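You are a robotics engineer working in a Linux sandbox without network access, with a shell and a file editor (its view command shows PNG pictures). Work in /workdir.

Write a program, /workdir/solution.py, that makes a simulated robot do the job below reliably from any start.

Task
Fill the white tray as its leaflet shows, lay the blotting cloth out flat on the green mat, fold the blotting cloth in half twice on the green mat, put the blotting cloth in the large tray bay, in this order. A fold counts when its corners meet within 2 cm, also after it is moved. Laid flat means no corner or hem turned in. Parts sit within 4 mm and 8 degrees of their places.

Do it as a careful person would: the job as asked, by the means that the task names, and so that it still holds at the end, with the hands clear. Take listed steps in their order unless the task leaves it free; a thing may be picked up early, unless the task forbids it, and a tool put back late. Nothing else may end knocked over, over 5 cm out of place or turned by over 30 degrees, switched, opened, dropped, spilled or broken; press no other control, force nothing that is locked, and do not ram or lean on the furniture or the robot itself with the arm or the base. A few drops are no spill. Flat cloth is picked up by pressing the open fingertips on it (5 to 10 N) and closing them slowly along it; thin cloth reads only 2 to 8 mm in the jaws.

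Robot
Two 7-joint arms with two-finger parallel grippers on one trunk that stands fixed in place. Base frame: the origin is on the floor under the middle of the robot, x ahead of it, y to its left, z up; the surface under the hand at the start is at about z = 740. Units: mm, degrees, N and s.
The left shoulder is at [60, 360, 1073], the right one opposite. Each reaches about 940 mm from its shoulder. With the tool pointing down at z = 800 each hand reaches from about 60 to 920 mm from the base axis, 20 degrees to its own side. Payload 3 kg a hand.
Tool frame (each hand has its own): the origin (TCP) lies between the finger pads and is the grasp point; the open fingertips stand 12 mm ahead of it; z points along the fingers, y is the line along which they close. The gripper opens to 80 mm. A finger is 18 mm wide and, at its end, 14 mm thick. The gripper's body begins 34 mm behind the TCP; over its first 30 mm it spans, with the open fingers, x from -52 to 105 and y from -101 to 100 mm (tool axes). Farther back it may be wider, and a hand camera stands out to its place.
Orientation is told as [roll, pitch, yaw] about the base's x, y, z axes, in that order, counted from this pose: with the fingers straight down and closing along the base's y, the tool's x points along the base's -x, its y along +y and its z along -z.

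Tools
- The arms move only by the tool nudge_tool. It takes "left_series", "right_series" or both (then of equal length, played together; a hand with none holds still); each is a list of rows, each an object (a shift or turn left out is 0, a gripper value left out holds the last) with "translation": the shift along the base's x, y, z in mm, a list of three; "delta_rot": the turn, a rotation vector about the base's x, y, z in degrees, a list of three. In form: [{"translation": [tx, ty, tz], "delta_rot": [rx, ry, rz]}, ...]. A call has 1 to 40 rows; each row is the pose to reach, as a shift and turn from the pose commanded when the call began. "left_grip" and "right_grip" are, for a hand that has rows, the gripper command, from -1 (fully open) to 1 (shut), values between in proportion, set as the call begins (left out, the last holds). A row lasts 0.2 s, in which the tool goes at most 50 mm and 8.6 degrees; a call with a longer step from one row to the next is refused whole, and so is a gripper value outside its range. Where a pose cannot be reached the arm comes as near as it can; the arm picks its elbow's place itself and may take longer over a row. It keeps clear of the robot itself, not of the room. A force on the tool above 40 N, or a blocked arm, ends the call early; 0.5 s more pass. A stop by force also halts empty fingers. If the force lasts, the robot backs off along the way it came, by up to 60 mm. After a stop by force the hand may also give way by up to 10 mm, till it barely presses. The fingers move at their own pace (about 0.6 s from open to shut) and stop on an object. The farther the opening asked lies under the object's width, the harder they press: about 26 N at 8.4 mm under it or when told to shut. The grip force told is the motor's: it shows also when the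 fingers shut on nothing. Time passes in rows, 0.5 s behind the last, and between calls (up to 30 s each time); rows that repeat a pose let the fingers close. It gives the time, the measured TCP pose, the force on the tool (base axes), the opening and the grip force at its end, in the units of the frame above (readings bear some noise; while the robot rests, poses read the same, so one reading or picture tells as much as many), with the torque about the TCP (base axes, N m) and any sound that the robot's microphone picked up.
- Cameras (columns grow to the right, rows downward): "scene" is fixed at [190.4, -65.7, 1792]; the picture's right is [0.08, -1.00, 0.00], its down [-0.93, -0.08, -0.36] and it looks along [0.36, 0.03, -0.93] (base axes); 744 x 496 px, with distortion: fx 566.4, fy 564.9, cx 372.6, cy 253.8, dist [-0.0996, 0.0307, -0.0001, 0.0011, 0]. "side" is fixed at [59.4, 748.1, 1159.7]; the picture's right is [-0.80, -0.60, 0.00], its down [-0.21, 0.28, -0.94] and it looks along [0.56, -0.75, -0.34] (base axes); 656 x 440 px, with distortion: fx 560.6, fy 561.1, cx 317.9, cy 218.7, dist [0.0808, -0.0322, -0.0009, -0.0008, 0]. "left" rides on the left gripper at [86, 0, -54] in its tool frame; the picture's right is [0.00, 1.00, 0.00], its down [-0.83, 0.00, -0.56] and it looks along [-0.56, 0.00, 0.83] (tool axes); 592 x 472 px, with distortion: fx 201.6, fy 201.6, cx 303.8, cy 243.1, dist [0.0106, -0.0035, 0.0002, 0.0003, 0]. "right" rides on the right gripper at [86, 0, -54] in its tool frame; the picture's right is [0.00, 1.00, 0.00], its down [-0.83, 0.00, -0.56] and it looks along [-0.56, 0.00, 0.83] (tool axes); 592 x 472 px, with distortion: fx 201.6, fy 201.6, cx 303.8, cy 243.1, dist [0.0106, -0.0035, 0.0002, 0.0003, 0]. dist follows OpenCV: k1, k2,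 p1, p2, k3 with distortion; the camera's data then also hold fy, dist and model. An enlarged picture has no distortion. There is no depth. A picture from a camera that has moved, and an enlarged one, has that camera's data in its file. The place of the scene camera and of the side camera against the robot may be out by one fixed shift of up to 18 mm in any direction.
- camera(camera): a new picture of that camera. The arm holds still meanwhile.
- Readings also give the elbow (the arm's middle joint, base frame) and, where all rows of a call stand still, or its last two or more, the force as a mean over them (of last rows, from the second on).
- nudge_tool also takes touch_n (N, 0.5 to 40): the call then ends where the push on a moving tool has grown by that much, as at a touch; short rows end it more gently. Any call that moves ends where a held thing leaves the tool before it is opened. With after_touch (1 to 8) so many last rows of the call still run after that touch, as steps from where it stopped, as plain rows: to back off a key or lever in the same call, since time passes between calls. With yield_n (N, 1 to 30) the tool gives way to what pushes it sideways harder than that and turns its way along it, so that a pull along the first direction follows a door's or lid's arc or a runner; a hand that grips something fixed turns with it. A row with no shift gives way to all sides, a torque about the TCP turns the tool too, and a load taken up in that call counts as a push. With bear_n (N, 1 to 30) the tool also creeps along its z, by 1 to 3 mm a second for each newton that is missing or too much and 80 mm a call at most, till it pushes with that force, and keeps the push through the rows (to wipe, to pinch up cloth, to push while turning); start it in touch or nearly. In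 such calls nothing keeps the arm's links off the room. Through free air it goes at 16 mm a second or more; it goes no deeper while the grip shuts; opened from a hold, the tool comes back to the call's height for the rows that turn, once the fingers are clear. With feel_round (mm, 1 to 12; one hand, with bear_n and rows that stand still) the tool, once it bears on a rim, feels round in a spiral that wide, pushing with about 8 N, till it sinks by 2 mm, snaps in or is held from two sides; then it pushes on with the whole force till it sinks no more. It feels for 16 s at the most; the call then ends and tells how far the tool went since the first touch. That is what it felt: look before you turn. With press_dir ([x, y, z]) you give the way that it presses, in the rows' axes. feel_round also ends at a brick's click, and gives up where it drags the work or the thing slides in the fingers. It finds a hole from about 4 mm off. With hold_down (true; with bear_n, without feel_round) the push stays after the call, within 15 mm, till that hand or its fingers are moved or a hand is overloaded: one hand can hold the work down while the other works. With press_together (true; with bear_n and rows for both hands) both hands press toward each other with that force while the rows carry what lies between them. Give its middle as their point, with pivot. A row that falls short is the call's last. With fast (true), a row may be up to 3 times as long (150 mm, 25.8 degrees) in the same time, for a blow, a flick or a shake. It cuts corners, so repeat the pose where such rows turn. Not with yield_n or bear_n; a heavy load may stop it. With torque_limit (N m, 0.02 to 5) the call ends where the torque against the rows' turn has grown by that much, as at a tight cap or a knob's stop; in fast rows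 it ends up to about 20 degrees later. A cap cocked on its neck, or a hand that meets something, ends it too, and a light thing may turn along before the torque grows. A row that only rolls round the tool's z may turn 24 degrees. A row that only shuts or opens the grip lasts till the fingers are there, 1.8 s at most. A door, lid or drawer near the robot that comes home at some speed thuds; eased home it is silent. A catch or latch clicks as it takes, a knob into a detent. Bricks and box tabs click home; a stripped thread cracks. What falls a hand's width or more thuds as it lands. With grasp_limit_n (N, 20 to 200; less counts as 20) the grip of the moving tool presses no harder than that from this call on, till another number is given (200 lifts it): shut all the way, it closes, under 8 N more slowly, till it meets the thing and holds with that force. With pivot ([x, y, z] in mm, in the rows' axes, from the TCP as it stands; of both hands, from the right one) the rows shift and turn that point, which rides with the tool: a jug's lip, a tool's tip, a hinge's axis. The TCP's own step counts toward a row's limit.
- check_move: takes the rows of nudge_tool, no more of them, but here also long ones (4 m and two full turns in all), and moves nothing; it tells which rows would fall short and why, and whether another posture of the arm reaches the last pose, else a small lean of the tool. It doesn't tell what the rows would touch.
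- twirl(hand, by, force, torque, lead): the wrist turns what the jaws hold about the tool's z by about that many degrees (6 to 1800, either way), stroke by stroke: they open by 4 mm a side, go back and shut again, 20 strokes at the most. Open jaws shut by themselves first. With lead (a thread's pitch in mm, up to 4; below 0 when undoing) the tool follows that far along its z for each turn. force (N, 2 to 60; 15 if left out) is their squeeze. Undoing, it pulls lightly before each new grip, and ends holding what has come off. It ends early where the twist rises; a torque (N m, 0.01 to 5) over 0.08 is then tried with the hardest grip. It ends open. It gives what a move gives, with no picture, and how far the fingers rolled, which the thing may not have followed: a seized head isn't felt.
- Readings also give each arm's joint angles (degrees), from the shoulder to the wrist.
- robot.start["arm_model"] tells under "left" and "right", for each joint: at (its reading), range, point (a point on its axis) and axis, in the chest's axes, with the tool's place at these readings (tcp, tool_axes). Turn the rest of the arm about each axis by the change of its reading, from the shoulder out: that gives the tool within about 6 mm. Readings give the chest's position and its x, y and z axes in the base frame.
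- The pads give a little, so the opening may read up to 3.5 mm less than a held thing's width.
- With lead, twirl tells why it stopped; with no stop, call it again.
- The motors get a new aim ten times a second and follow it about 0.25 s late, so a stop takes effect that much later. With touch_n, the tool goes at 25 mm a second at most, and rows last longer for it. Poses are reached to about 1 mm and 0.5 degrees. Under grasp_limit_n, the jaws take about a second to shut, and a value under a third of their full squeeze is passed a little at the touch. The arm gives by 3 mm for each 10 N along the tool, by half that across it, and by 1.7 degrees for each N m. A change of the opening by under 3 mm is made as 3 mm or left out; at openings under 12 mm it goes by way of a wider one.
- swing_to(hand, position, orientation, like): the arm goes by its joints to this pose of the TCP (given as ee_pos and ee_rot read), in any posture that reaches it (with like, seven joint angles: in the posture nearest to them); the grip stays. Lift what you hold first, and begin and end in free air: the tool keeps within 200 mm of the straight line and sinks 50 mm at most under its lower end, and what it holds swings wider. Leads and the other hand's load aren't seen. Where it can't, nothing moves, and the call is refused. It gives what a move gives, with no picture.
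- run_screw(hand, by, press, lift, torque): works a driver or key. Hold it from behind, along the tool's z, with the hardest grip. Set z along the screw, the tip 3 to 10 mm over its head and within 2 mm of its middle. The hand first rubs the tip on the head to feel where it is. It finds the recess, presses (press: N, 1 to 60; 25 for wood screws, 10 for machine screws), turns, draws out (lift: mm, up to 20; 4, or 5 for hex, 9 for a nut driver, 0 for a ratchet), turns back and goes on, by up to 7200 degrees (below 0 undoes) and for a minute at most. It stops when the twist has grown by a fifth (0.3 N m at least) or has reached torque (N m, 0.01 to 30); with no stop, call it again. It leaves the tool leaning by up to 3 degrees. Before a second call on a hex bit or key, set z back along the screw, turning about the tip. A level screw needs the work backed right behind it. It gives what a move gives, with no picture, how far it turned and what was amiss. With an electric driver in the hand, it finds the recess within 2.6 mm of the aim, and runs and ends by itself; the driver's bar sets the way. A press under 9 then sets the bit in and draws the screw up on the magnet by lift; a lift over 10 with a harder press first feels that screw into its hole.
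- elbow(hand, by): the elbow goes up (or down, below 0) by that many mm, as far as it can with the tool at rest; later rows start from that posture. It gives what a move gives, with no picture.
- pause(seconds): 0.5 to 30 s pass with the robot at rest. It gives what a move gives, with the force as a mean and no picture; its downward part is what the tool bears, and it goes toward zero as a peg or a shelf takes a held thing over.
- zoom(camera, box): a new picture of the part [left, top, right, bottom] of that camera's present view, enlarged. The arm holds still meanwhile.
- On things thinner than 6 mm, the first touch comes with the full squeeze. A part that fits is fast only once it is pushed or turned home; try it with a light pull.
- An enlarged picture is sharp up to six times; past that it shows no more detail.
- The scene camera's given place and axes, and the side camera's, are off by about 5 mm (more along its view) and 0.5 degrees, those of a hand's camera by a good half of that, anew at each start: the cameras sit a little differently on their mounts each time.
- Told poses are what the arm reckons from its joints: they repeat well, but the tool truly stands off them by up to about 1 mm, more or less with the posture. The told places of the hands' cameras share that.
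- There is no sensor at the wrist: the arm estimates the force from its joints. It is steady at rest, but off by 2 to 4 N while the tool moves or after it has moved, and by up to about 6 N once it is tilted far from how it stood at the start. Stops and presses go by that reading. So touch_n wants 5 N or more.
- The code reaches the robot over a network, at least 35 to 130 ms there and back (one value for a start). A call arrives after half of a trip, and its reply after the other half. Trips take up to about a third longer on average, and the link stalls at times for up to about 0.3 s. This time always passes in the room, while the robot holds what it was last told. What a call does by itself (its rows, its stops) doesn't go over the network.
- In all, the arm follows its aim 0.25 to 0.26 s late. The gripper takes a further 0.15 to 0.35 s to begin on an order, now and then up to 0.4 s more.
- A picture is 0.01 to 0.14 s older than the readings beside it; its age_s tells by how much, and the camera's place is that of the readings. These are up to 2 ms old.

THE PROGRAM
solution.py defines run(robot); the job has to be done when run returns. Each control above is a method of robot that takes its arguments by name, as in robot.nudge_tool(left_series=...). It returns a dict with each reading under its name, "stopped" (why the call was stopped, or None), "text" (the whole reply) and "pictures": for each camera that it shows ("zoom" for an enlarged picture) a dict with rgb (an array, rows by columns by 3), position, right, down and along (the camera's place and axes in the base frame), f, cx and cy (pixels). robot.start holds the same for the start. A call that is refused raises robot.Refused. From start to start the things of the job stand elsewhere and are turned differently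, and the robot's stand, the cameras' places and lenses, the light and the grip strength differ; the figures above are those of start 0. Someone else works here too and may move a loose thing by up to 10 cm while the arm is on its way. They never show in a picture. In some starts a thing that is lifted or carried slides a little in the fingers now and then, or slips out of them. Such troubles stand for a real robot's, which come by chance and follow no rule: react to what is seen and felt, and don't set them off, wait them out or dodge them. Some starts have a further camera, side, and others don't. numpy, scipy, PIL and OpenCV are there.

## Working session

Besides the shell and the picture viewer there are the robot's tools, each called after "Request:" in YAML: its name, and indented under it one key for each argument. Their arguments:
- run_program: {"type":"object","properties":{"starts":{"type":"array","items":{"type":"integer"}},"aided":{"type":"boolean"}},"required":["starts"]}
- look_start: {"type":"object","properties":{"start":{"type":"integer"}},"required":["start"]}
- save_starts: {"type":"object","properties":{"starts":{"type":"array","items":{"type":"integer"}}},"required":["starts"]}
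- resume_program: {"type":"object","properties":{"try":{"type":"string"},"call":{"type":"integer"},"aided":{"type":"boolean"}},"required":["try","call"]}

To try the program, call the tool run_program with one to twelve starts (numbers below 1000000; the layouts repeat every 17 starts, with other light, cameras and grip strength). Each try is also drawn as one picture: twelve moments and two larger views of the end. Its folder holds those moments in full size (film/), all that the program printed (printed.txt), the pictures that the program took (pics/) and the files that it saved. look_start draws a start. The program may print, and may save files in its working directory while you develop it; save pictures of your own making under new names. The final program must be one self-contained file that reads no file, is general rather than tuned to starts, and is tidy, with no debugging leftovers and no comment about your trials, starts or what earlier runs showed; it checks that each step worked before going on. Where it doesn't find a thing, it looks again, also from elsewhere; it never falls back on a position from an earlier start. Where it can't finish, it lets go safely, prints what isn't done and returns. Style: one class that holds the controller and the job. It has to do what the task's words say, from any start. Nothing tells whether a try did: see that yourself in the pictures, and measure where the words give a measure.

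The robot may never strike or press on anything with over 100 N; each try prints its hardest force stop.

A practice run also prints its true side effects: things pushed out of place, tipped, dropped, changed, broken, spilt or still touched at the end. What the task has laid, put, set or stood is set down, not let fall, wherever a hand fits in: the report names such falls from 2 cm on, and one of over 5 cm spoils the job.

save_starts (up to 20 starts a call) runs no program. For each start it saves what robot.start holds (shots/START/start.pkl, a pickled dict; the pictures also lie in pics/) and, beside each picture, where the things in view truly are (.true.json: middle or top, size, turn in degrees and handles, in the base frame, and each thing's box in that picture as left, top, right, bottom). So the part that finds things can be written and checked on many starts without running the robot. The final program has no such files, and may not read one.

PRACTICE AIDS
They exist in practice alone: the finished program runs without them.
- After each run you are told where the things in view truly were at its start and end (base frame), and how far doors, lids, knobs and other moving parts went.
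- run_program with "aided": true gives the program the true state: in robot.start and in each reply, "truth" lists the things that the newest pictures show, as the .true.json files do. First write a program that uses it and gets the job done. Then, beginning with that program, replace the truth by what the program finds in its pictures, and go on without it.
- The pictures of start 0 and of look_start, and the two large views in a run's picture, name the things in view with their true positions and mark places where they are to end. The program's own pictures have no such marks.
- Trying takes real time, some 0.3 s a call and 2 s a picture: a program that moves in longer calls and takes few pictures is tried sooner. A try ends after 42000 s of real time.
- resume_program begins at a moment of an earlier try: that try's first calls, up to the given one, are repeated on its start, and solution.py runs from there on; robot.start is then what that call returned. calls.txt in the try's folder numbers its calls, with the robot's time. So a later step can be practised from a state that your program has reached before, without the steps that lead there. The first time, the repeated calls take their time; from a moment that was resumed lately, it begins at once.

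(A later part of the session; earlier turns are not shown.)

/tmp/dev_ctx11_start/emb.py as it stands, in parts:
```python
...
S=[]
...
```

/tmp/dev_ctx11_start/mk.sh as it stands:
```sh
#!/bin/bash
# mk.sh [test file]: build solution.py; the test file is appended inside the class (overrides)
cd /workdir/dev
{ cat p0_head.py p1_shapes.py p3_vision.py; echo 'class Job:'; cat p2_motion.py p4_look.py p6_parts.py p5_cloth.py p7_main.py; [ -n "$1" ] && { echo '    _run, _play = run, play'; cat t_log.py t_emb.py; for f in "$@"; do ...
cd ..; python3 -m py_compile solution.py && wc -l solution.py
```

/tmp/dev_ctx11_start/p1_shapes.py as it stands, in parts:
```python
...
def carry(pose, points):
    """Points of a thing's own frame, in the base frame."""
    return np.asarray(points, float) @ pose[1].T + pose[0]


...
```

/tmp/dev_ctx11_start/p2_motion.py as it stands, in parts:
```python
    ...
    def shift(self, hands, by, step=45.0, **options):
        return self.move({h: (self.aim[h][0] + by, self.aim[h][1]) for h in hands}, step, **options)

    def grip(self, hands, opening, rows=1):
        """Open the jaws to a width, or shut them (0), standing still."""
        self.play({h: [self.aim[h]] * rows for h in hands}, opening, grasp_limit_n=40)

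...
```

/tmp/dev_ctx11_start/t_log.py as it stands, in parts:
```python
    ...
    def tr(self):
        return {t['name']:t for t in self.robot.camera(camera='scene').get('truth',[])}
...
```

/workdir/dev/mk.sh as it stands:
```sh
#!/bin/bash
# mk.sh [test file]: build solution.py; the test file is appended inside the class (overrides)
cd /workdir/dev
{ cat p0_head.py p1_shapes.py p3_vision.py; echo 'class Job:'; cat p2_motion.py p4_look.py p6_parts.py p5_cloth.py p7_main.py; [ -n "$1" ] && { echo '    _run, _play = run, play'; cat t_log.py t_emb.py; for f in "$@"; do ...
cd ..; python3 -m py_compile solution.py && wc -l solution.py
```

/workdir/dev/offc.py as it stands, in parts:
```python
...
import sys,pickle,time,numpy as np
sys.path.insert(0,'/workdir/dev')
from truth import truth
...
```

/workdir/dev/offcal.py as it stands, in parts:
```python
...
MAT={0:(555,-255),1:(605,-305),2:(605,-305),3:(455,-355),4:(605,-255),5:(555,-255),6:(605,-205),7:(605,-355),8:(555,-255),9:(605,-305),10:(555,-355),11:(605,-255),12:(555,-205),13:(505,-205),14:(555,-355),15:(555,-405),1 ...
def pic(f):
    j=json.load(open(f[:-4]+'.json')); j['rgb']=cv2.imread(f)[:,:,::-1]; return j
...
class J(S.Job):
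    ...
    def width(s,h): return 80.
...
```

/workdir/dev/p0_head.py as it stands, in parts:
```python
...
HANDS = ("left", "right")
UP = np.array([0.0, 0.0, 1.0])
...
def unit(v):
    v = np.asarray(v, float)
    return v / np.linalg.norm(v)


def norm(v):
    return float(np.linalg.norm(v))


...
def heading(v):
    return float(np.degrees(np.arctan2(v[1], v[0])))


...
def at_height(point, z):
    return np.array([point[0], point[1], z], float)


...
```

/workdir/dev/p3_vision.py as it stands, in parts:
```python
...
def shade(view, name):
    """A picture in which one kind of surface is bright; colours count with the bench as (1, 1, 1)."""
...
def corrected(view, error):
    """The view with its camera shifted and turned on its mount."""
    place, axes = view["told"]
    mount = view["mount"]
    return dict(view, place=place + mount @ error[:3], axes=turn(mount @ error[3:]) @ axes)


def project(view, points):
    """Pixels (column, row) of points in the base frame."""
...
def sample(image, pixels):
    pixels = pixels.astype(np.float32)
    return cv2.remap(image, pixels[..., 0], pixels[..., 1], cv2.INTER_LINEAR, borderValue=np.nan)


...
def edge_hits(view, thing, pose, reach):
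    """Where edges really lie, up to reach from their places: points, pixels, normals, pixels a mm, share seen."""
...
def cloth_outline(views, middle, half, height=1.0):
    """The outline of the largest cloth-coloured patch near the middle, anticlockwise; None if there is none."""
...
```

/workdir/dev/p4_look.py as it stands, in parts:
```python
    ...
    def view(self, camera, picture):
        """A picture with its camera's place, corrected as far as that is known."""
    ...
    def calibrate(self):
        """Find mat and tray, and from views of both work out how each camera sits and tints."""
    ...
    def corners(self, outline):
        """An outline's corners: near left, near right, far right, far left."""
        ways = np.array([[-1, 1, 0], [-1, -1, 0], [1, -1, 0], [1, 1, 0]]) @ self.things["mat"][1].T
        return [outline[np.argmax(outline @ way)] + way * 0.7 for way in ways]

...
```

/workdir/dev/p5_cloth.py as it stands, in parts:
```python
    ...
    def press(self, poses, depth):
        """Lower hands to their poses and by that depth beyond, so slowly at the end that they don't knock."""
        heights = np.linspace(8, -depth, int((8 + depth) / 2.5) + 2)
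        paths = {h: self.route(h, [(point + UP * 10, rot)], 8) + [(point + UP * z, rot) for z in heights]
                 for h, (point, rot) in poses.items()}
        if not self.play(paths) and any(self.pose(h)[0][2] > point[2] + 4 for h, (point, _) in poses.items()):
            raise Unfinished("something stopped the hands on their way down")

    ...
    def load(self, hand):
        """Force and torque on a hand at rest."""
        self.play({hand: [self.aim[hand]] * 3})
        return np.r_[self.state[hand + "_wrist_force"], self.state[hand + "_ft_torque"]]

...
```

View /tmp/t3.png

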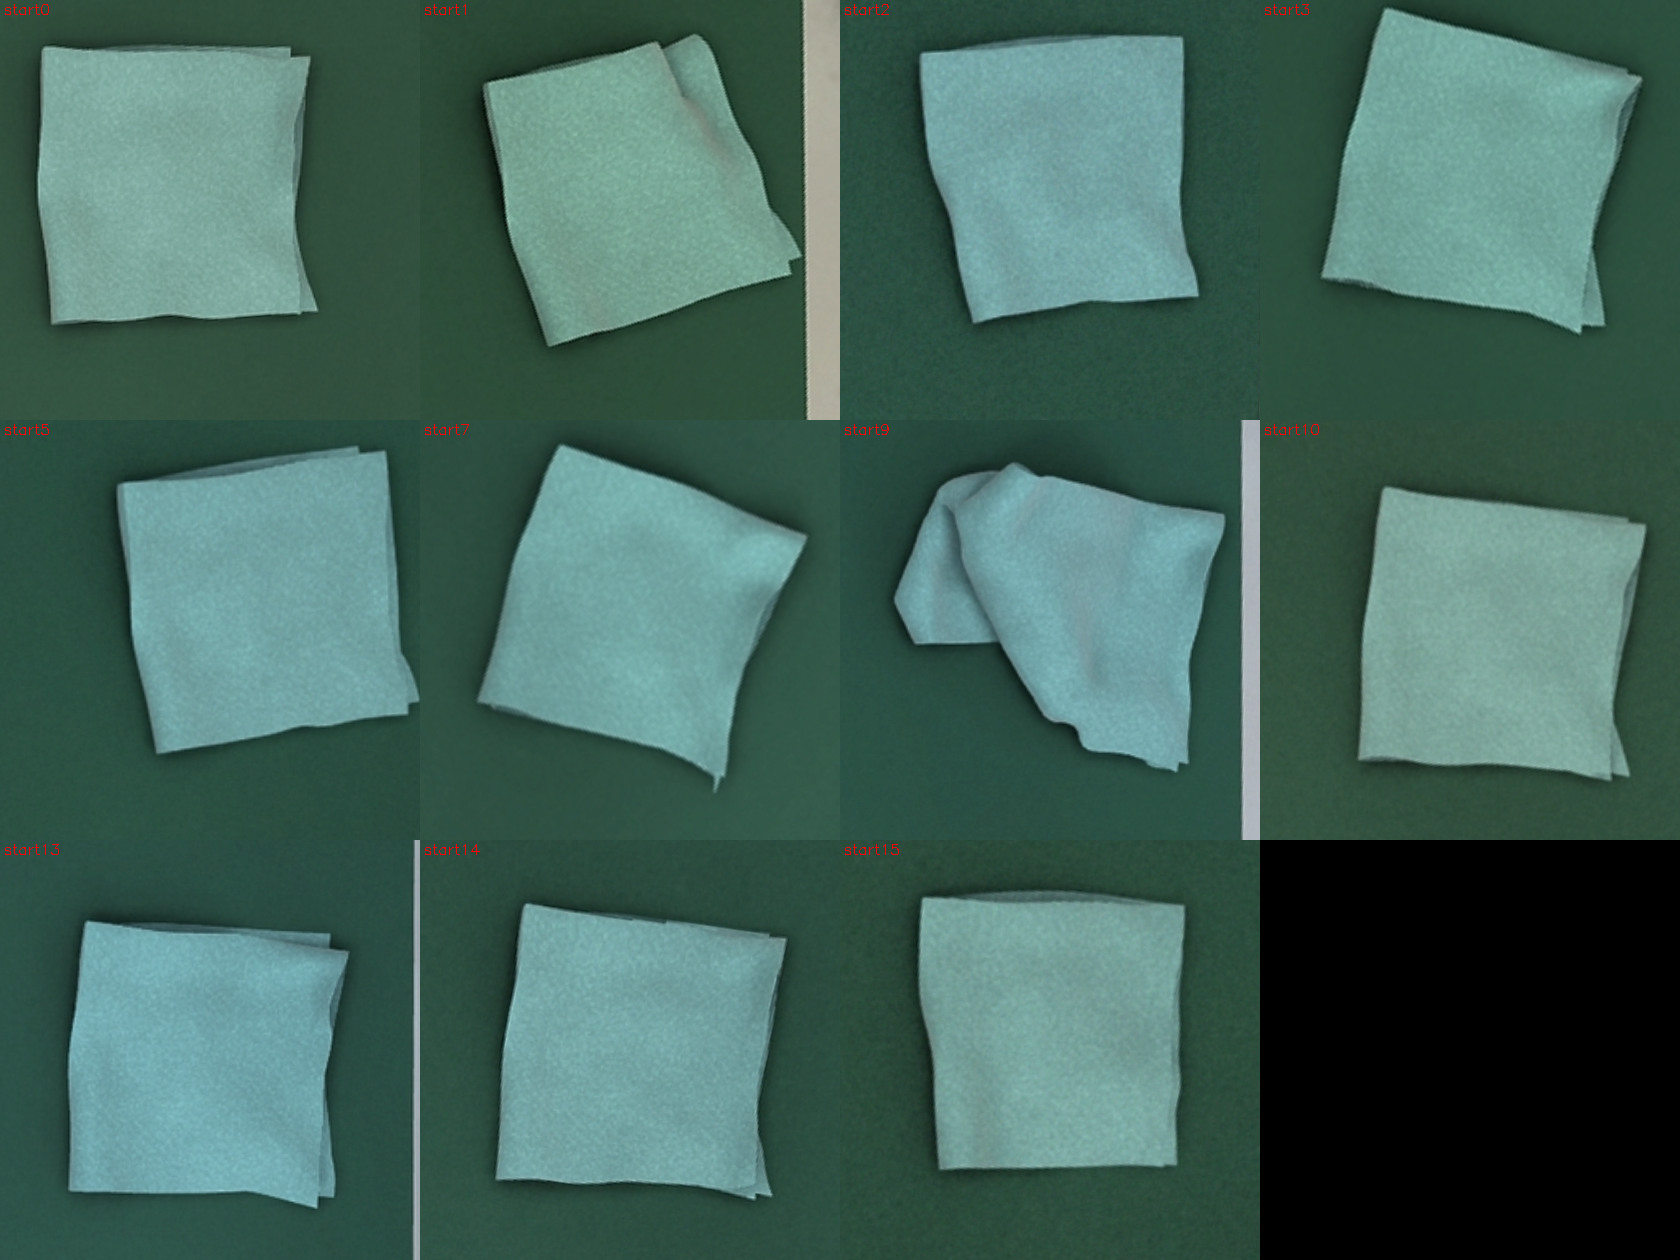

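View /tmp/t2.png

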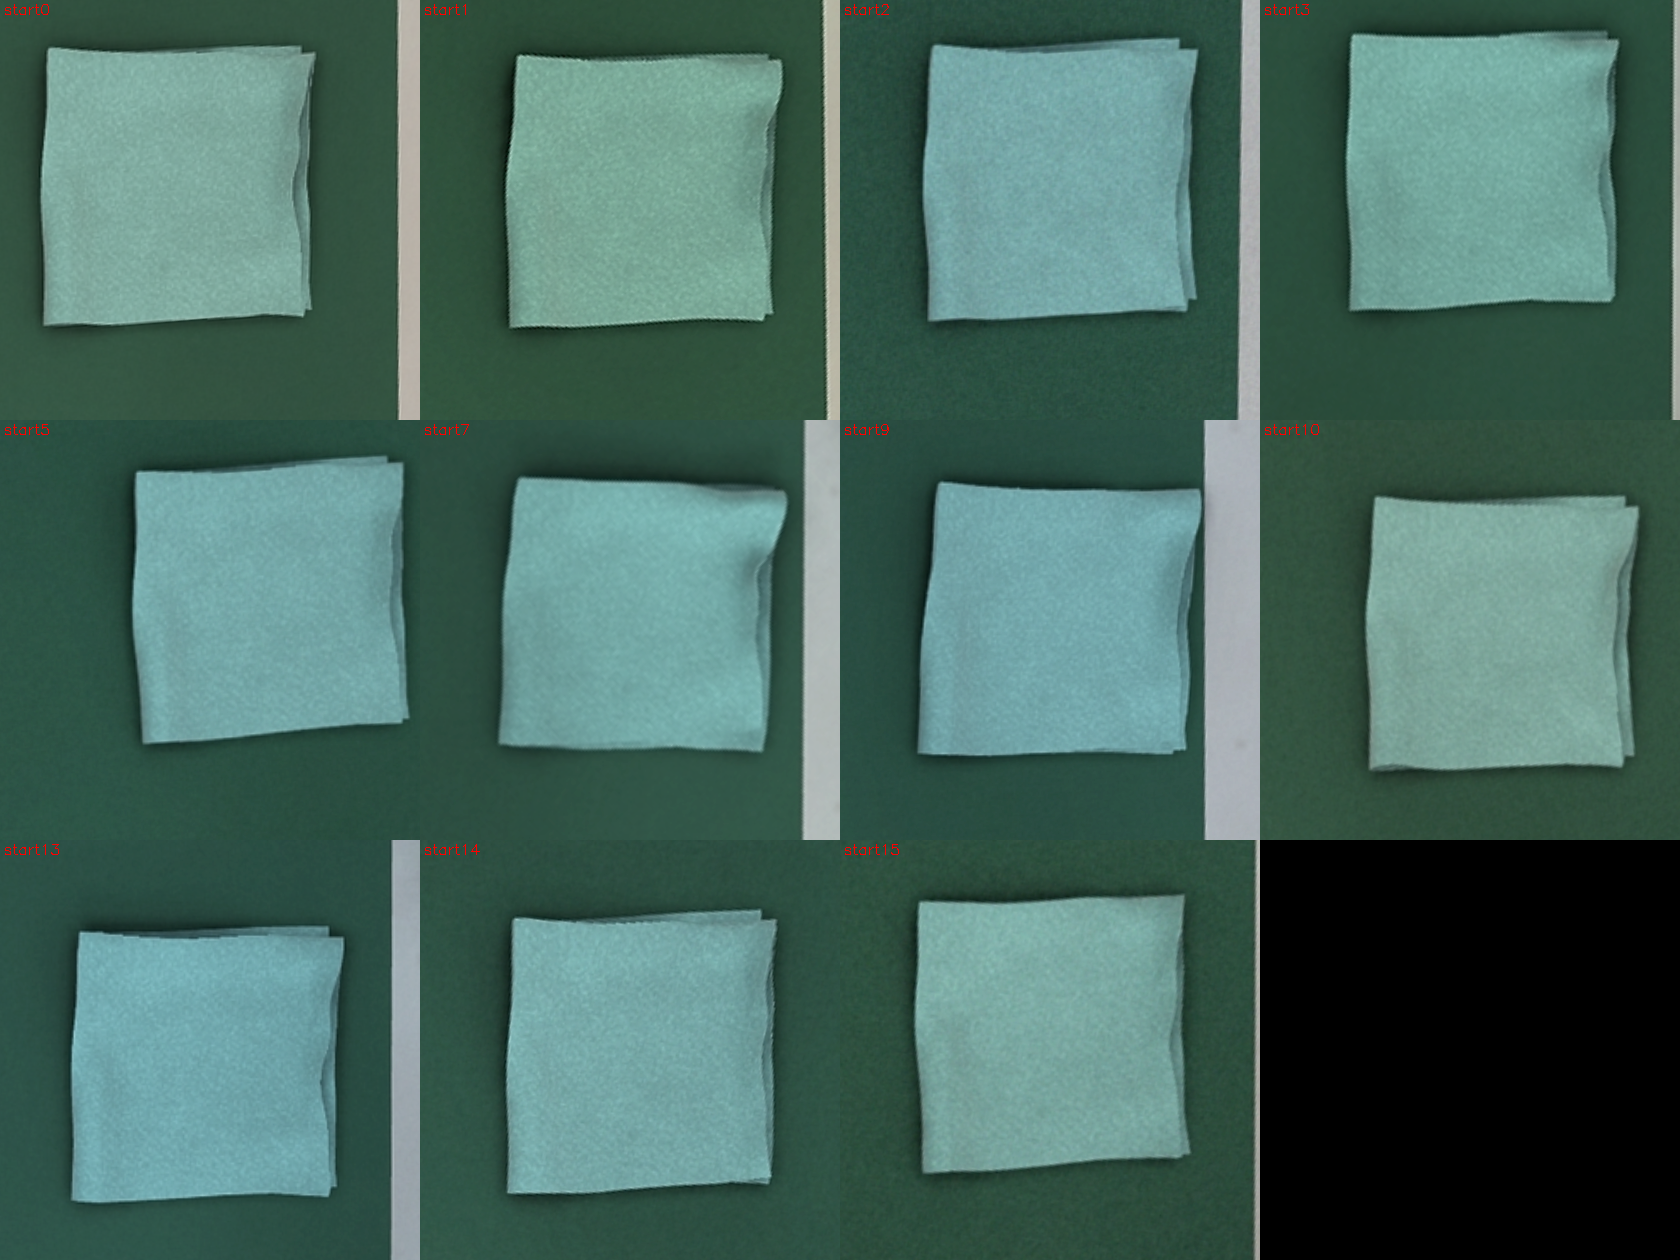

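```bash
cd /workdir; python3 - <<'E'
import glob,cv2,numpy as np
ims=[]
for s in (0,5,1,2,9,15):
    fs=sorted(glob.glob(f'runs/067_start{s}/pics/*.png')); sc=[i for i,f in enumerate(fs) if f.endswith('scene.png') and fs[i-1].endswith('zoom.png')]
    r=[f for f in fs[sc[2]:sc[3]] if f.endswith('right.png')]
    row=[]
    for f in r[:4]:
        im=cv2.imread(f)[170:400,170:440]; row.append(cv2.resize(im,None,fx=1.15,fy=1.15,interpolation=cv2.INTER_CUBIC))
    cv2.putText(row[0],str(s),(3,18),0,.7,(0,0,255),2); ims.append(np.vstack(row))
cv2.imwrite('/tmp/a.png',np.hstack(ims))
E
```

```text
(no output)
```

View /tmp/a.png

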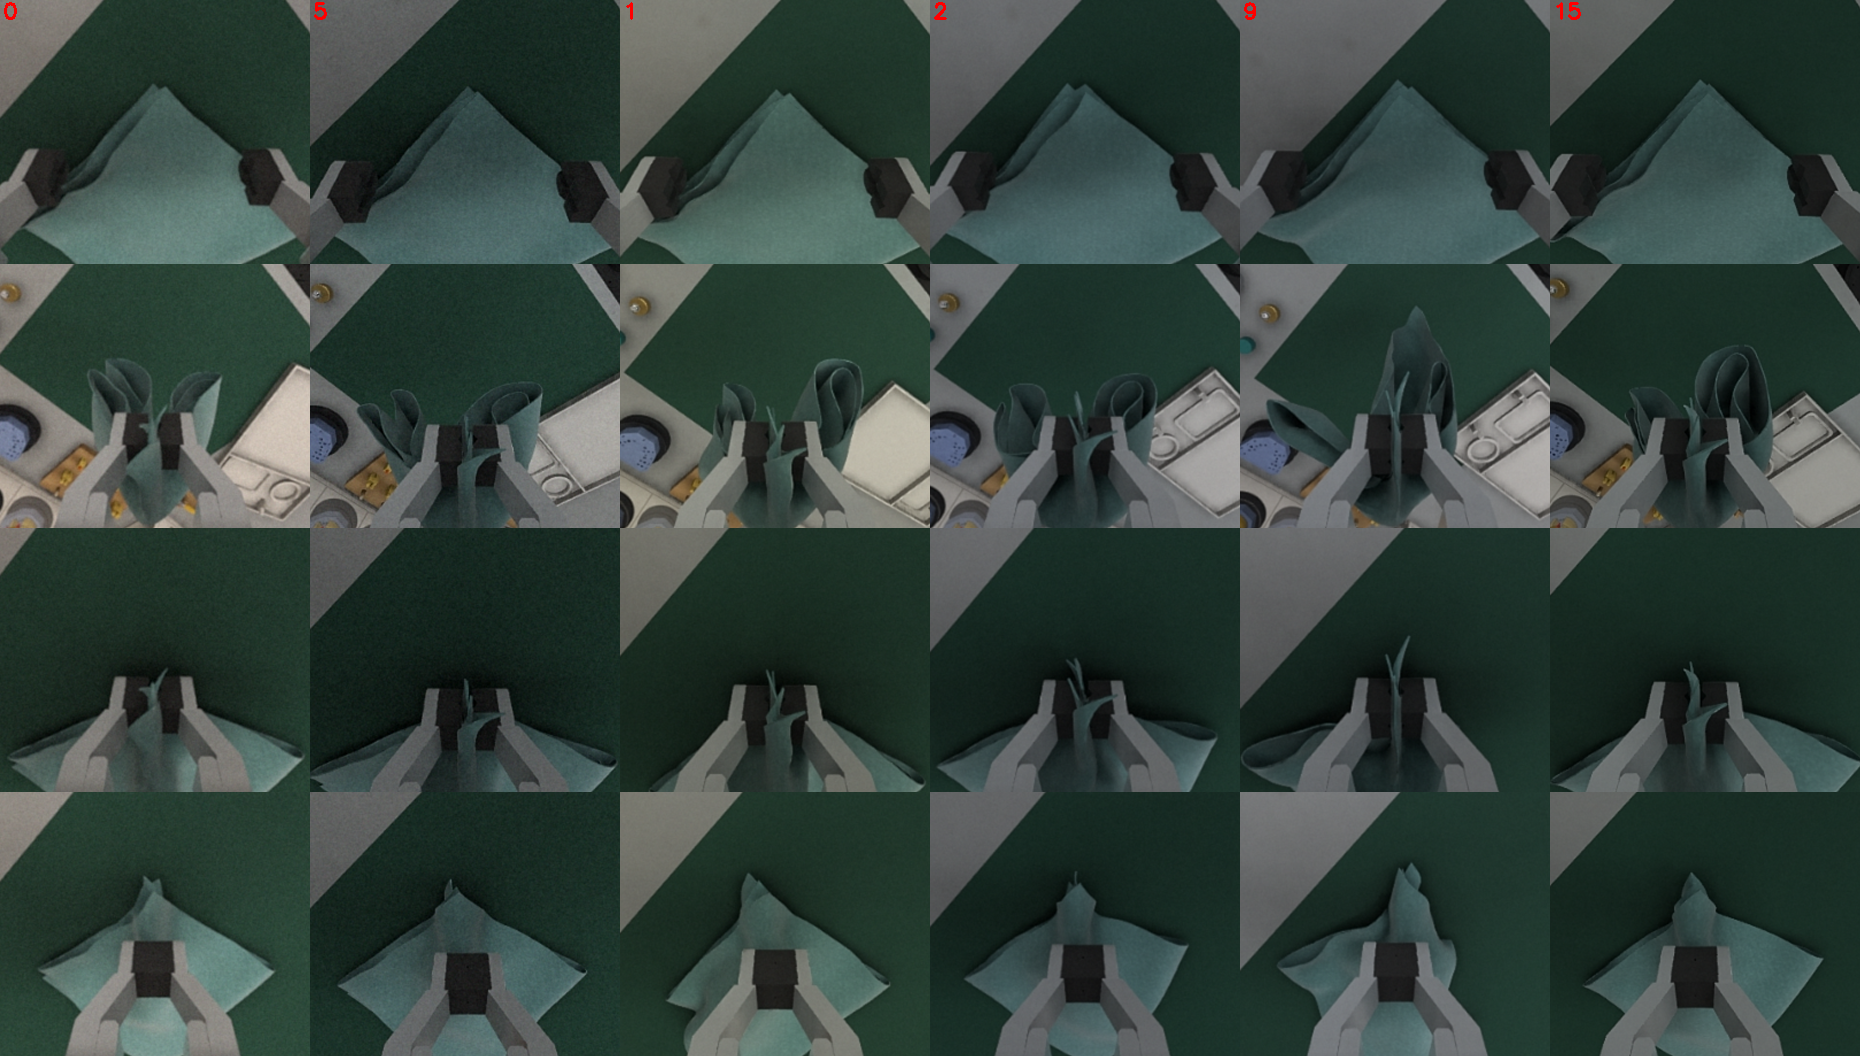

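```bash
cd /workdir; cat > /tmp/c1.py <<'E'
import sys; sys.path.insert(0,'/workdir/dev')
from offcal import *
d=sys.argv[1]
j=J(d); keep={}
f0=S.fit_cameras
def fc(v,p,e): keep['v']=v; return f0(v,p,e)
S.fit_cameras=fc
j.calibrate(); V=keep['v']; E,P=j.errors,j.things
for k in range(3):
    print(P['mat'][0],round(S.heading(P['mat'][1][:,0]),2),E['right'],E['left']); E,P=f0(V,P,E)
for v in V:
    v=S.corrected(v,E[v['camera']]); out=[]
    h=S.edge_hits(v,'mat',P['mat'],3); r=((S.project(v,S.carry(P['mat'],h[0]))-h[1])*h[2]).sum(1)
    for name,m in (('near',h[0][:,0]<-194),('far',h[0][:,0]>194),('right',h[0][:,1]<-199),('left',h[0][:,1]>199)):
        if m.sum()>4:
            t=h[0][m][:,1 if name in('near','far') else 0]; a=np.polyfit(t/200,r[m],1); out.append(f'{name} n{m.sum()} {a[1]:+.2f}{a[0]:+.2f}t')
    h=S.edge_hits(v,'tray',P['tray'],3); r=((S.project(v,S.carry(P['tray'],h[0]))-h[1])*h[2]).sum(1)
    print(v['camera'],'|'.join(out),'tray',len(r),np.median(abs(r)).round(2) if len(r) else '')
E
python3 /tmp/c1.py runs/067_start12
```

```text
[ 557.23 -205.68  740.  ] 0.43 [-1.74 -0.5   0.25 -0.02 -0.25 -0.63] [-4.62  0.07  0.84  0.22  0.18 -0.17]
[ 557.23 -205.68  740.  ] 0.43 [-1.74 -0.5   0.25 -0.02 -0.25 -0.63] [-4.62  0.07  0.84  0.22  0.18 -0.17]
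[ 557.23 -205.68  740.  ] 0.43 [-1.74 -0.5   0.25 -0.02 -0.25 -0.63] [-4.62  0.07  0.84  0.22  0.18 -0.17]
left far n49 -0.07+0.05t|right n16 +0.06+0.19t|left n20 -0.82+0.53t tray 635 0.2
left near n35 -0.07+0.00t|far n22 +0.14+0.02t|right n47 +0.24+0.22t|left n19 -0.31-0.31t tray 658 0.25
left near n49 -0.07-0.05t|right n18 +0.43+0.42t|left n17 -0.65-0.37t tray 658 0.29
right far n49 -0.17-0.00t|right n43 -0.79+0.26t|left n18 +0.16+0.22t tray 616 0.31
right near n48 +0.01+0.10t|right n31 -0.77-0.96t|left n17 +0.33-0.09t tray 638 0.32
right near n29 -0.22+0.42t|far n30 -0.68+0.28t|left n20 -0.02+0.14t tray 629 0.43
right near n41 -0.79+0.68t|far n41 +0.41+0.01t|right n47 -0.07+0.18t|left n15 +0.11-0.05t tray 494 0.58
scene near n49 +0.13+0.20t|far n49 +0.04+0.23t|right n47 +0.05-0.16t|left n20 -0.43+0.35t tray 658 0.13
scene near n38 +0.19+0.21t|far n46 -0.02+0.21t|right n32 +0.06-0.13t|left n22 -0.48+0.57t tray 658 0.14
```

```bash
cd /workdir; cat > dev/t_s2.py <<'E'
    def run(self):
        np.set_printoptions(suppress=True,precision=1,linewidth=200)
        def log(tag):
            t=self.tr().get('blotting cloth')
            print(tag,[self.width(h) for h in HANDS],np.array(t['own_corners'])[:,0],self.state.get('stopped'))
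        for h in HANDS: self.aim[h]=(at_height(self.aim[h][0],752.3),self.aim[h][1])
        P=dict(self.aim); self.shift(HANDS,UP*10,5); self.grip(HANDS,W)
        P['right']=(P['right'][0]+[DR,0,0],P['right'][1]); P['left']=(P['left'][0]+[DL,0,0],P['left'][1])
        self.press(P,3.5); log('a')
        self.grip(HANDS,0); log(0)
E
mk(){ sed "s/DR/$1/; s/DL/$2/; s/,W)/,$3)/" dev/t_s2.py > dev/t_tmp.py; bash dev/mk.sh dev/t_tmp.py; }; mk -5.6 3.5 38
```

```text
1571 solution.py
```

Request:
resume_program:
  try: "runs/057_start12"
  call: 76
  aided: true

```text
start 12: the program ran to its end; ended at 172 s after 6 calls; force stops 0; side effects: bu cloth is still touched; picture: runs/068_start12/film.png
truly, at the start (base frame, mm): build-up tray middle [508.0, 62.0, 752.0], turned 163.0 degrees; welled mixing plate middle [711.0, 270.0, 747.0], turned 176.0 degrees; rinsing cup middle [763.0, 403.0, 765.0], turned -57.0 degrees; build-up brush middle [771.0, 117.0, 763.0], turned -108.0 degrees; blotting cloth middle [500.0, 361.0, 743.0], its own corners [[359.0, 408.0, 741.0], [371.0, 277.0, 741.0], [625.0, 253.0, 741.0], [578.0, 286.0, 752.0]], 60% lying open; green mat top [555.0, -205.0, 740.0], turned -90.0 degrees; large tray bay top [492.0, 10.0, 744.0], turned 163.0 degrees; incisor section middle [801.0, -136.0, 763.0], turned -90.0 degrees; premolar die middle [800.0, -94.0, 760.0], turned -90.0 degrees; molar die middle [800.0, -178.0, 760.0], turned -90.0 degrees; premolar section middle [800.0, -53.0, 762.0], turned -90.0 degrees; single molar section middle [845.0, -136.0, 762.0], turned -90.0 degrees; canine die middle [845.0, -94.0, 760.0], turned -90.0 degrees; canine section middle [845.0, -178.0, 763.0], turned -90.0 degrees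; double molar section middle [845.0, -52.0, 762.0], turned -90.0 degrees; die rack middle [845.0, -115.0, 753.0], turned -90.0 degrees
truly, at the end (base frame, mm): build-up tray middle [508.0, 80.0, 752.0], turned 173.0 degrees; welled mixing plate middle [711.0, 270.0, 747.0], turned 176.0 degrees; rinsing cup middle [763.0, 403.0, 765.0], turned -57.0 degrees; build-up brush middle [771.0, 117.0, 763.0], turned -108.0 degrees; blotting cloth middle [533.0, -255.0, 742.0], its own corners [[426.0, -401.0, 741.0], [660.0, -385.0, 742.0], [641.0, -108.0, 741.0], [400.0, -134.0, 746.0]], 88% lying open; green mat top [555.0, -205.0, 740.0], turned -90.0 degrees; large tray bay top [502.0, 27.0, 744.0], turned 173.0 degrees; ball nut middle [635.0, -443.0, 752.0], turned -90.0 degrees; joint cover middle [702.0, -443.0, 747.0], turned -90.0 degrees; ball nut middle [635.0, -577.0, 752.0], turned -90.0 degrees; upper articulator frame middle [697.0, -510.0, 745.0], turned -90.0 degrees; joint cover middle [702.0, -577.0, 747.0], turned -90.0 degrees; incisor section middle [801.0, -136.0, 763.0], turned -90.0 degrees; premolar die middle [800.0, -94.0, 760.0], turned -90.0 degrees; molar die middle [800.0, -178.0, 760.0], turned -90.0 degrees; premolar section middle [800.0, -53.0, 762.0], turned -90.0 degrees
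a [37.8, 38.2] [406. 676. 650. 384.] None
0 [2.2, 2.5] [426. 660. 641. 400.] None
```

```bash
cd /workdir; cat > dev/mkt.sh <<'E'
#!/bin/bash
# mkt.sh file 'A=1;B=2' [more files]: build with class attributes set
cd /workdir; f=$1; echo "    $2" > dev/t_tmp.py; shift; shift; bash dev/mk.sh dev/t_tmp.py "$@" $f
E
sed -i 's/DR/self.DR/; s/DL/self.DL/; s/,W)/,self.W)/' dev/t_s2.py; bash dev/mkt.sh dev/t_s2.py 'DR=0;DL=-6;W=42'
```

```text
1572 solution.py
```

Request:
resume_program:
  try: "runs/057_start12"
  call: 76
  aided: true

```text
start 12: the program ran to its end; ended at 173 s after 6 calls; force stops 0; side effects: bu cloth is still touched; picture: runs/069_start12/film.png
truly, at the start (base frame, mm): build-up tray middle [508.0, 62.0, 752.0], turned 163.0 degrees; welled mixing plate middle [711.0, 270.0, 747.0], turned 176.0 degrees; rinsing cup middle [763.0, 403.0, 765.0], turned -57.0 degrees; build-up brush middle [771.0, 117.0, 763.0], turned -108.0 degrees; blotting cloth middle [500.0, 361.0, 743.0], its own corners [[359.0, 408.0, 741.0], [371.0, 277.0, 741.0], [625.0, 253.0, 741.0], [578.0, 286.0, 752.0]], 60% lying open; green mat top [555.0, -205.0, 740.0], turned -90.0 degrees; large tray bay top [492.0, 10.0, 744.0], turned 163.0 degrees; incisor section middle [801.0, -136.0, 763.0], turned -90.0 degrees; premolar die middle [800.0, -94.0, 760.0], turned -90.0 degrees; molar die middle [800.0, -178.0, 760.0], turned -90.0 degrees; premolar section middle [800.0, -53.0, 762.0], turned -90.0 degrees; single molar section middle [845.0, -136.0, 762.0], turned -90.0 degrees; canine die middle [845.0, -94.0, 760.0], turned -90.0 degrees; canine section middle [845.0, -178.0, 763.0], turned -90.0 degrees; double molar section middle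 [845.0, -52.0, 762.0], turned -90.0 degrees; die rack middle [845.0, -115.0, 753.0], turned -90.0 degrees
truly, at the end (base frame, mm): build-up tray middle [508.0, 80.0, 752.0], turned 173.0 degrees; welled mixing plate middle [711.0, 270.0, 747.0], turned 176.0 degrees; rinsing cup middle [763.0, 403.0, 765.0], turned -57.0 degrees; build-up brush middle [771.0, 117.0, 763.0], turned -108.0 degrees; blotting cloth middle [532.0, -255.0, 742.0], its own corners [[426.0, -402.0, 741.0], [663.0, -383.0, 742.0], [637.0, -106.0, 741.0], [400.0, -134.0, 746.0]], 88% lying open; green mat top [555.0, -205.0, 740.0], turned -90.0 degrees; large tray bay top [502.0, 27.0, 744.0], turned 173.0 degrees; ball nut middle [635.0, -443.0, 752.0], turned -90.0 degrees; joint cover middle [702.0, -443.0, 747.0], turned -90.0 degrees; upper articulator frame middle [697.0, -510.0, 745.0], turned -90.0 degrees; ball nut middle [635.0, -577.0, 752.0], turned -90.0 degrees; joint cover middle [702.0, -577.0, 747.0], turned -90.0 degrees; incisor section middle [801.0, -136.0, 763.0], turned -90.0 degrees; premolar die middle [800.0, -94.0, 760.0], turned -90.0 degrees; molar die middle [800.0, -178.0, 760.0], turned -90.0 degrees; premolar section middle [800.0, -53.0, 762.0], turned -90.0 degrees
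a [41.8, 42.1] [406. 677. 650. 384.] None
0 [4.7, 7.2] [426. 663. 637. 400.] None
```

```bash
cd /workdir; cat > /tmp/c2.py <<'E'
import sys; sys.path.insert(0,'/workdir/dev')
from offcal import *
f0=S.fit_cameras
def one(d):
    j=J(d); keep={}
    def fc(v,p,e): keep['v']=v; return f0(v,p,e)
    S.fit_cameras=fc
    j.calibrate(); V=keep['v']; out=d[-8:]; n=int(d.split('start')[1])
    for W in (V,V+[V[6]]*2,V[:5]+V[6:]+[V[6]]*3):
        E,P=f0(W,j.things,j.errors); m=P['mat']
        out+=f" | {S.heading(m[1][:,0]):5.2f} R {(S.carry(m,[-40,-170,0])[:2]-MAT[n]-[-40,-170]).round(1)}"
    # hand views at the fold-1 hover
    kept,things,errors,white=pickle.load(open(d+'/kept.pkl','rb')); j.things,j.errors,j.white=things,errors,white
    fs=sorted(glob.glob(d+'/pics/*.png')); sc=[i for i,f in enumerate(fs) if f.endswith('scene.png') and fs[i-1].endswith('zoom.png')]
    C=np.array(kept[0][2]['own_corners'],float); K=np.array(j.corners(kept[0][1])); C=C[[int(np.argmin(np.linalg.norm(C-k,axis=1))) for k in K]]
    for h,ab in (('right',[1,2]),('left',[0,3])):
        p=pic([f for f in fs[sc[0]:] if f.endswith(h+'.png')][0]); A=np.c_[p['right'],p['down'],p['along']]
        R=A@np.array([[0,1,0],[-.83,0,-.56],[-.56,0,.83]]); j.P[h]=(np.array(p['position'])-R@[86,0,-54],R); j.width=lambda h:38.
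        o=S.cloth_outline([j.view(h,p)],K.mean(0),200); e=(np.array(j.corners(o))-C)[ab]
        out+=f" {h[0]} {e[:,0].round(1)} {e[:,0].mean():.1f}"
    return out
from multiprocessing import Pool
for r in Pool(2).map(one,sorted(glob.glob('runs/067_start*'))): print(r)
E
time python3 /tmp/c2.py
```

```text
7_start0 |  0.06 R [0.2 0.3] |  0.05 R [0.  0.5] |  0.06 R [0.  0.6] r [ 0.7 -0.1] 0.3 l [-8.3 -2.4] -5.3
7_start1 |  0.00 R [-0.2 -1.1] |  0.00 R [-0.2 -1. ] |  0.00 R [-0.3 -0.9] r [-0.1 -0.9] -0.5 l [-9.  -1.3] -5.1
_start10 | -0.16 R [-1.1 -1.2] | -0.16 R [-1.1 -1.3] | -0.17 R [-1.1 -1.3] r [-2.  -0.4] -1.2 l [-11.    1.2] -4.9
_start12 |  0.43 R [ 3.5 -1. ] |  0.35 R [ 2.9 -1. ] |  0.38 R [ 2.8 -1.1] r [0.9 2.6] 1.7 l [-6.5  0.2] -3.1
_start13 |  0.16 R [1.6 1. ] |  0.16 R [1.6 1.3] |  0.15 R [1.6 1.4] r [ 1.9 -0.3] 0.8 l [-5.1 -1.7] -3.4
_start14 | -0.19 R [-1.6 -0.5] | -0.16 R [-1.4 -0.4] | -0.18 R [-1.4 -0.4] r [-4.1  2.8] -0.6 l [-3.5  4.3] 0.4
_start15 |  0.15 R [ 1.3 -0.1] |  0.15 R [1.2 0. ] |  0.17 R [1.2 0.1] r [-0.1  1.1] 0.5 l [-4.6 -2.6] -3.6
7_start2 | -0.18 R [ 0. -1.] | -0.17 R [ 0.1 -0.9] | -0.15 R [ 0.1 -0.9] r [-1.9  0.5] -0.7 l [-7.4  4.4] -1.5
7_start3 | -0.05 R [-0.1 -0.5] | -0.06 R [-0.1 -0.4] | -0.07 R [-0.2 -0.3] r [-1.9 -0.6] -1.2 l [ 114.9 -104.3] 5.3
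7_start5 |  0.11 R [ 1.4 -1.3] | -0.01 R [ 0.7 -1. ] |  0.05 R [ 0.9 -1.1] r [  -1.8 -119.2] -60.5 l [ -2.1 -97.9] -50.0
7_start7 |  0.01 R [ 0.  -1.1] |  0.03 R [ 0.1 -1.1] |  0.04 R [ 0.1 -1.1] r [-1.4  0.2] -0.6 l [-12.5   4. ] -4.3
7_start9 |  0.01 R [1.  0.5] | -0.03 R [0.8 0.5] | -0.05 R [0.7 0.5] r [-0.5  1.4] 0.5 l [-9.6  0.8] -4.4
real	2m19.409s
user	4m35.710s
sys	0m0.699s
```

```bash
cd /workdir; cat dev/emb.py; for s in 9 2 1 15; do python3 - <<E
import glob
fs=sorted(glob.glob('runs/067_start$s/pics/*.png')); sc=[f[-13:-10] for i,f in enumerate(fs) if f.endswith('scene.png') and fs[i-1].endswith('zoom.png')]; print($s,sc)
E
done; sed -n 120,128p runs/067_start9/calls.txt; cat > /tmp/c3.py <<'E'
import sys; sys.path.insert(0,'/workdir/dev')
from offcal import *
UP=S.UP
def edge_shift(view,point,outward):
    steps=np.arange(-10,10.5,0.5)
    spots=point+UP+steps[:,None,None]*outward+np.arange(-6,7,2)[:,None]*np.cross(UP,outward)
    profile=S.sample(S.shade(view,'teal'),S.project(view,spots)).mean(axis=1)
    fall=np.nan_to_num(profile[:-6]-profile[6:])
    return float(np.average(steps[3:-3],weights=(fall-0.6*fall.max()).clip(0))) if fall.max()>0.12 else 0.0, fall.max()
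for d in sorted(glob.glob('runs/067_start*')+glob.glob('runs/057_start1?')):
    j=J(d); kept,j.things,j.errors,j.white=pickle.load(open(d+'/kept.pkl','rb'))
    fs=sorted(glob.glob(d+'/pics/*.png')); sc=[i for i,f in enumerate(fs) if f.endswith('scene.png') and fs[i-1].endswith('zoom.png')]
    def hv(k,w):
        p=pic([f for f in fs[sc[k]:] if f.endswith('right.png')][0]); A=np.c_[p['right'],p['down'],p['along']]
        R=A@np.array([[0,1,0],[-.83,0,-.56],[-.56,0,.83]]); j.P['right']=(np.array(p['position'])-R@[86,0,-54],R); j.width=lambda h:w
        return j.view('right',p)
    C=np.array(kept[0][2]['own_corners'],float); K=np.array(j.corners(kept[0][1])); C=C[[int(np.argmin(np.linalg.norm(C-k,axis=1))) for k in K]]
    v=hv(0,38.); a=S.unit(K[2]-K[1]); b=np.cross(UP,a)
    n,f=edge_shift(v,K[1]+b*12,-a),edge_shift(v,K[2]+b*12,a); e=((K-C)[1:3]@a).mean()
    out=f"{d[5:]:12} scene {e:5.1f} hand {e+(f[0]-n[0])/2:5.1f} ({n[1]:.2f},{f[1]:.2f})"
    K=np.array(j.corners(kept[2][1])); C=np.array(kept[2][2]['own_corners'],float); v=hv(2,80.); a=S.unit(K[2]-K[1]); b=np.cross(UP,a)
    n,r=edge_shift(v,K[1]+b*16,-a),edge_shift(v,K[1]+a*16,-b)
    print(out,' packet scene',(K[1]-C.min(0))[:2].round(1),'hand',(K[1]-a*n[0]-b*r[0]-C.min(0))[:2].round(1),round(n[1],2),round(r[1],2))
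E
python3 /tmp/c3.py
```

```text
import sys,pickle,base64,zlib
S=[]
for run in sys.argv[1:]:
    d=pickle.load(open(f'/workdir/runs/{run}/job.pkl','rb')); d['key']=list(d.pop('overview')['position']); S.append(d)
open('/workdir/dev/t_emb.py','w').write(f'''    def restore(self):
        import pickle,base64,zlib
        S=pickle.loads(zlib.decompress(base64.b64decode({base64.b64encode(zlib.compress(pickle.dumps(S)))!r})))
        self.overview=self.robot.camera(camera='scene')['pictures']['scene']
        self.__dict__.update(min(S,key=lambda d:norm(np.subtract(d['key'],self.overview['position']))))
''')
9 ['105', '120', '160', '189', '220']
2 ['108', '123', '163', '192', '223']
1 ['094', '109', '150', '181', '212']
15 ['085', '102', '142', '174', '204']
120 251.1 s nudge_tool
121 252.1 s nudge_tool
122 253.3 s nudge_tool
123 255.0 s nudge_tool
124 256.4 s nudge_tool
125 259.0 s nudge_tool
126 260.0 s nudge_tool
127 261.2 s nudge_tool
128 262.6 s nudge_tool
057_start10  scene  -2.1 hand  -1.8 (0.61,0.62)  packet scene [-1.2 -1.3] hand [ 0.7 -3. ] 0.67 0.63
057_start12  scene   5.0 hand   1.3 (0.67,0.69)  packet scene [ 6.1 -1.8] hand [3.7 0. ] 0.4 0.55
057_start13  scene   1.3 hand  -0.3 (0.69,0.70)  packet scene [ 2.5 -0.1] hand [-0.7  1.3] 0.46 0.37
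057_start14  scene  -3.1 hand  -2.3 (0.69,0.65)  packet scene [-1.   4.2] hand [1.2 4.6] 0.46 0.26
057_start15  scene   3.0 hand  -0.2 (0.74,0.73)  packet scene [ 3.8 -0.9] hand [0.3 3.5] 0.69 0.61
067_start0   scene   0.5 hand  -0.6 (0.70,0.68)  packet scene [4.1 0.5] hand [0.2 3.2] 0.65 0.47
067_start1   scene   0.4 hand  -1.3 (0.66,0.65)  packet scene [ 4.  -0.4] hand [-0.   2.4] 0.72 0.46
067_start10  scene  -1.5 hand  -1.6 (0.63,0.64)  packet scene [-1.1  5.7] hand [0.  0.7] 0.78 0.61
067_start12  scene   3.7 hand   0.3 (0.68,0.56)  packet scene [ 3.3 -1.7] hand [0.1 0.5] 0.57 0.65
067_start13  scene   2.4 hand  -0.7 (0.67,0.67)  packet scene [1.8 4.5] hand [-0.7  3.9] 0.66 0.45
067_start14  scene  -1.4 hand  -1.7 (0.70,0.57)  packet scene [-0.7  0.4] hand [0.4 1.5] 0.6 0.46
067_start15  scene   1.2 hand  -0.3 (0.75,0.74)  packet scene [4.8 0.3] hand [2.3 2.7] 0.62 0.44
067_start2   scene  -0.4 hand  -1.0 (0.64,0.65)  packet scene [-0.1  4.9] hand [1.6 0.9] 0.55 0.5
067_start3   scene  -0.5 hand  -2.1 (0.72,0.64)  packet scene [0.7 1.9] hand [0.1 1. ] 0.73 0.6
067_start5   scene   1.4 hand  -1.2 (0.66,0.71)  packet scene [ 3.5 -0.6] hand [0.5 2.5] 0.48 0.32
067_start7   scene   0.1 hand  -1.5 (0.71,0.63)  packet scene [ 0.2 -0.9] hand [1.6 0.6] 0.66 0.64
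067_start9   scene   1.7 hand  -0.4 (0.71,0.74)  packet scene [3.7 0.7] hand [0.7 4.2] 0.43 0.34
```

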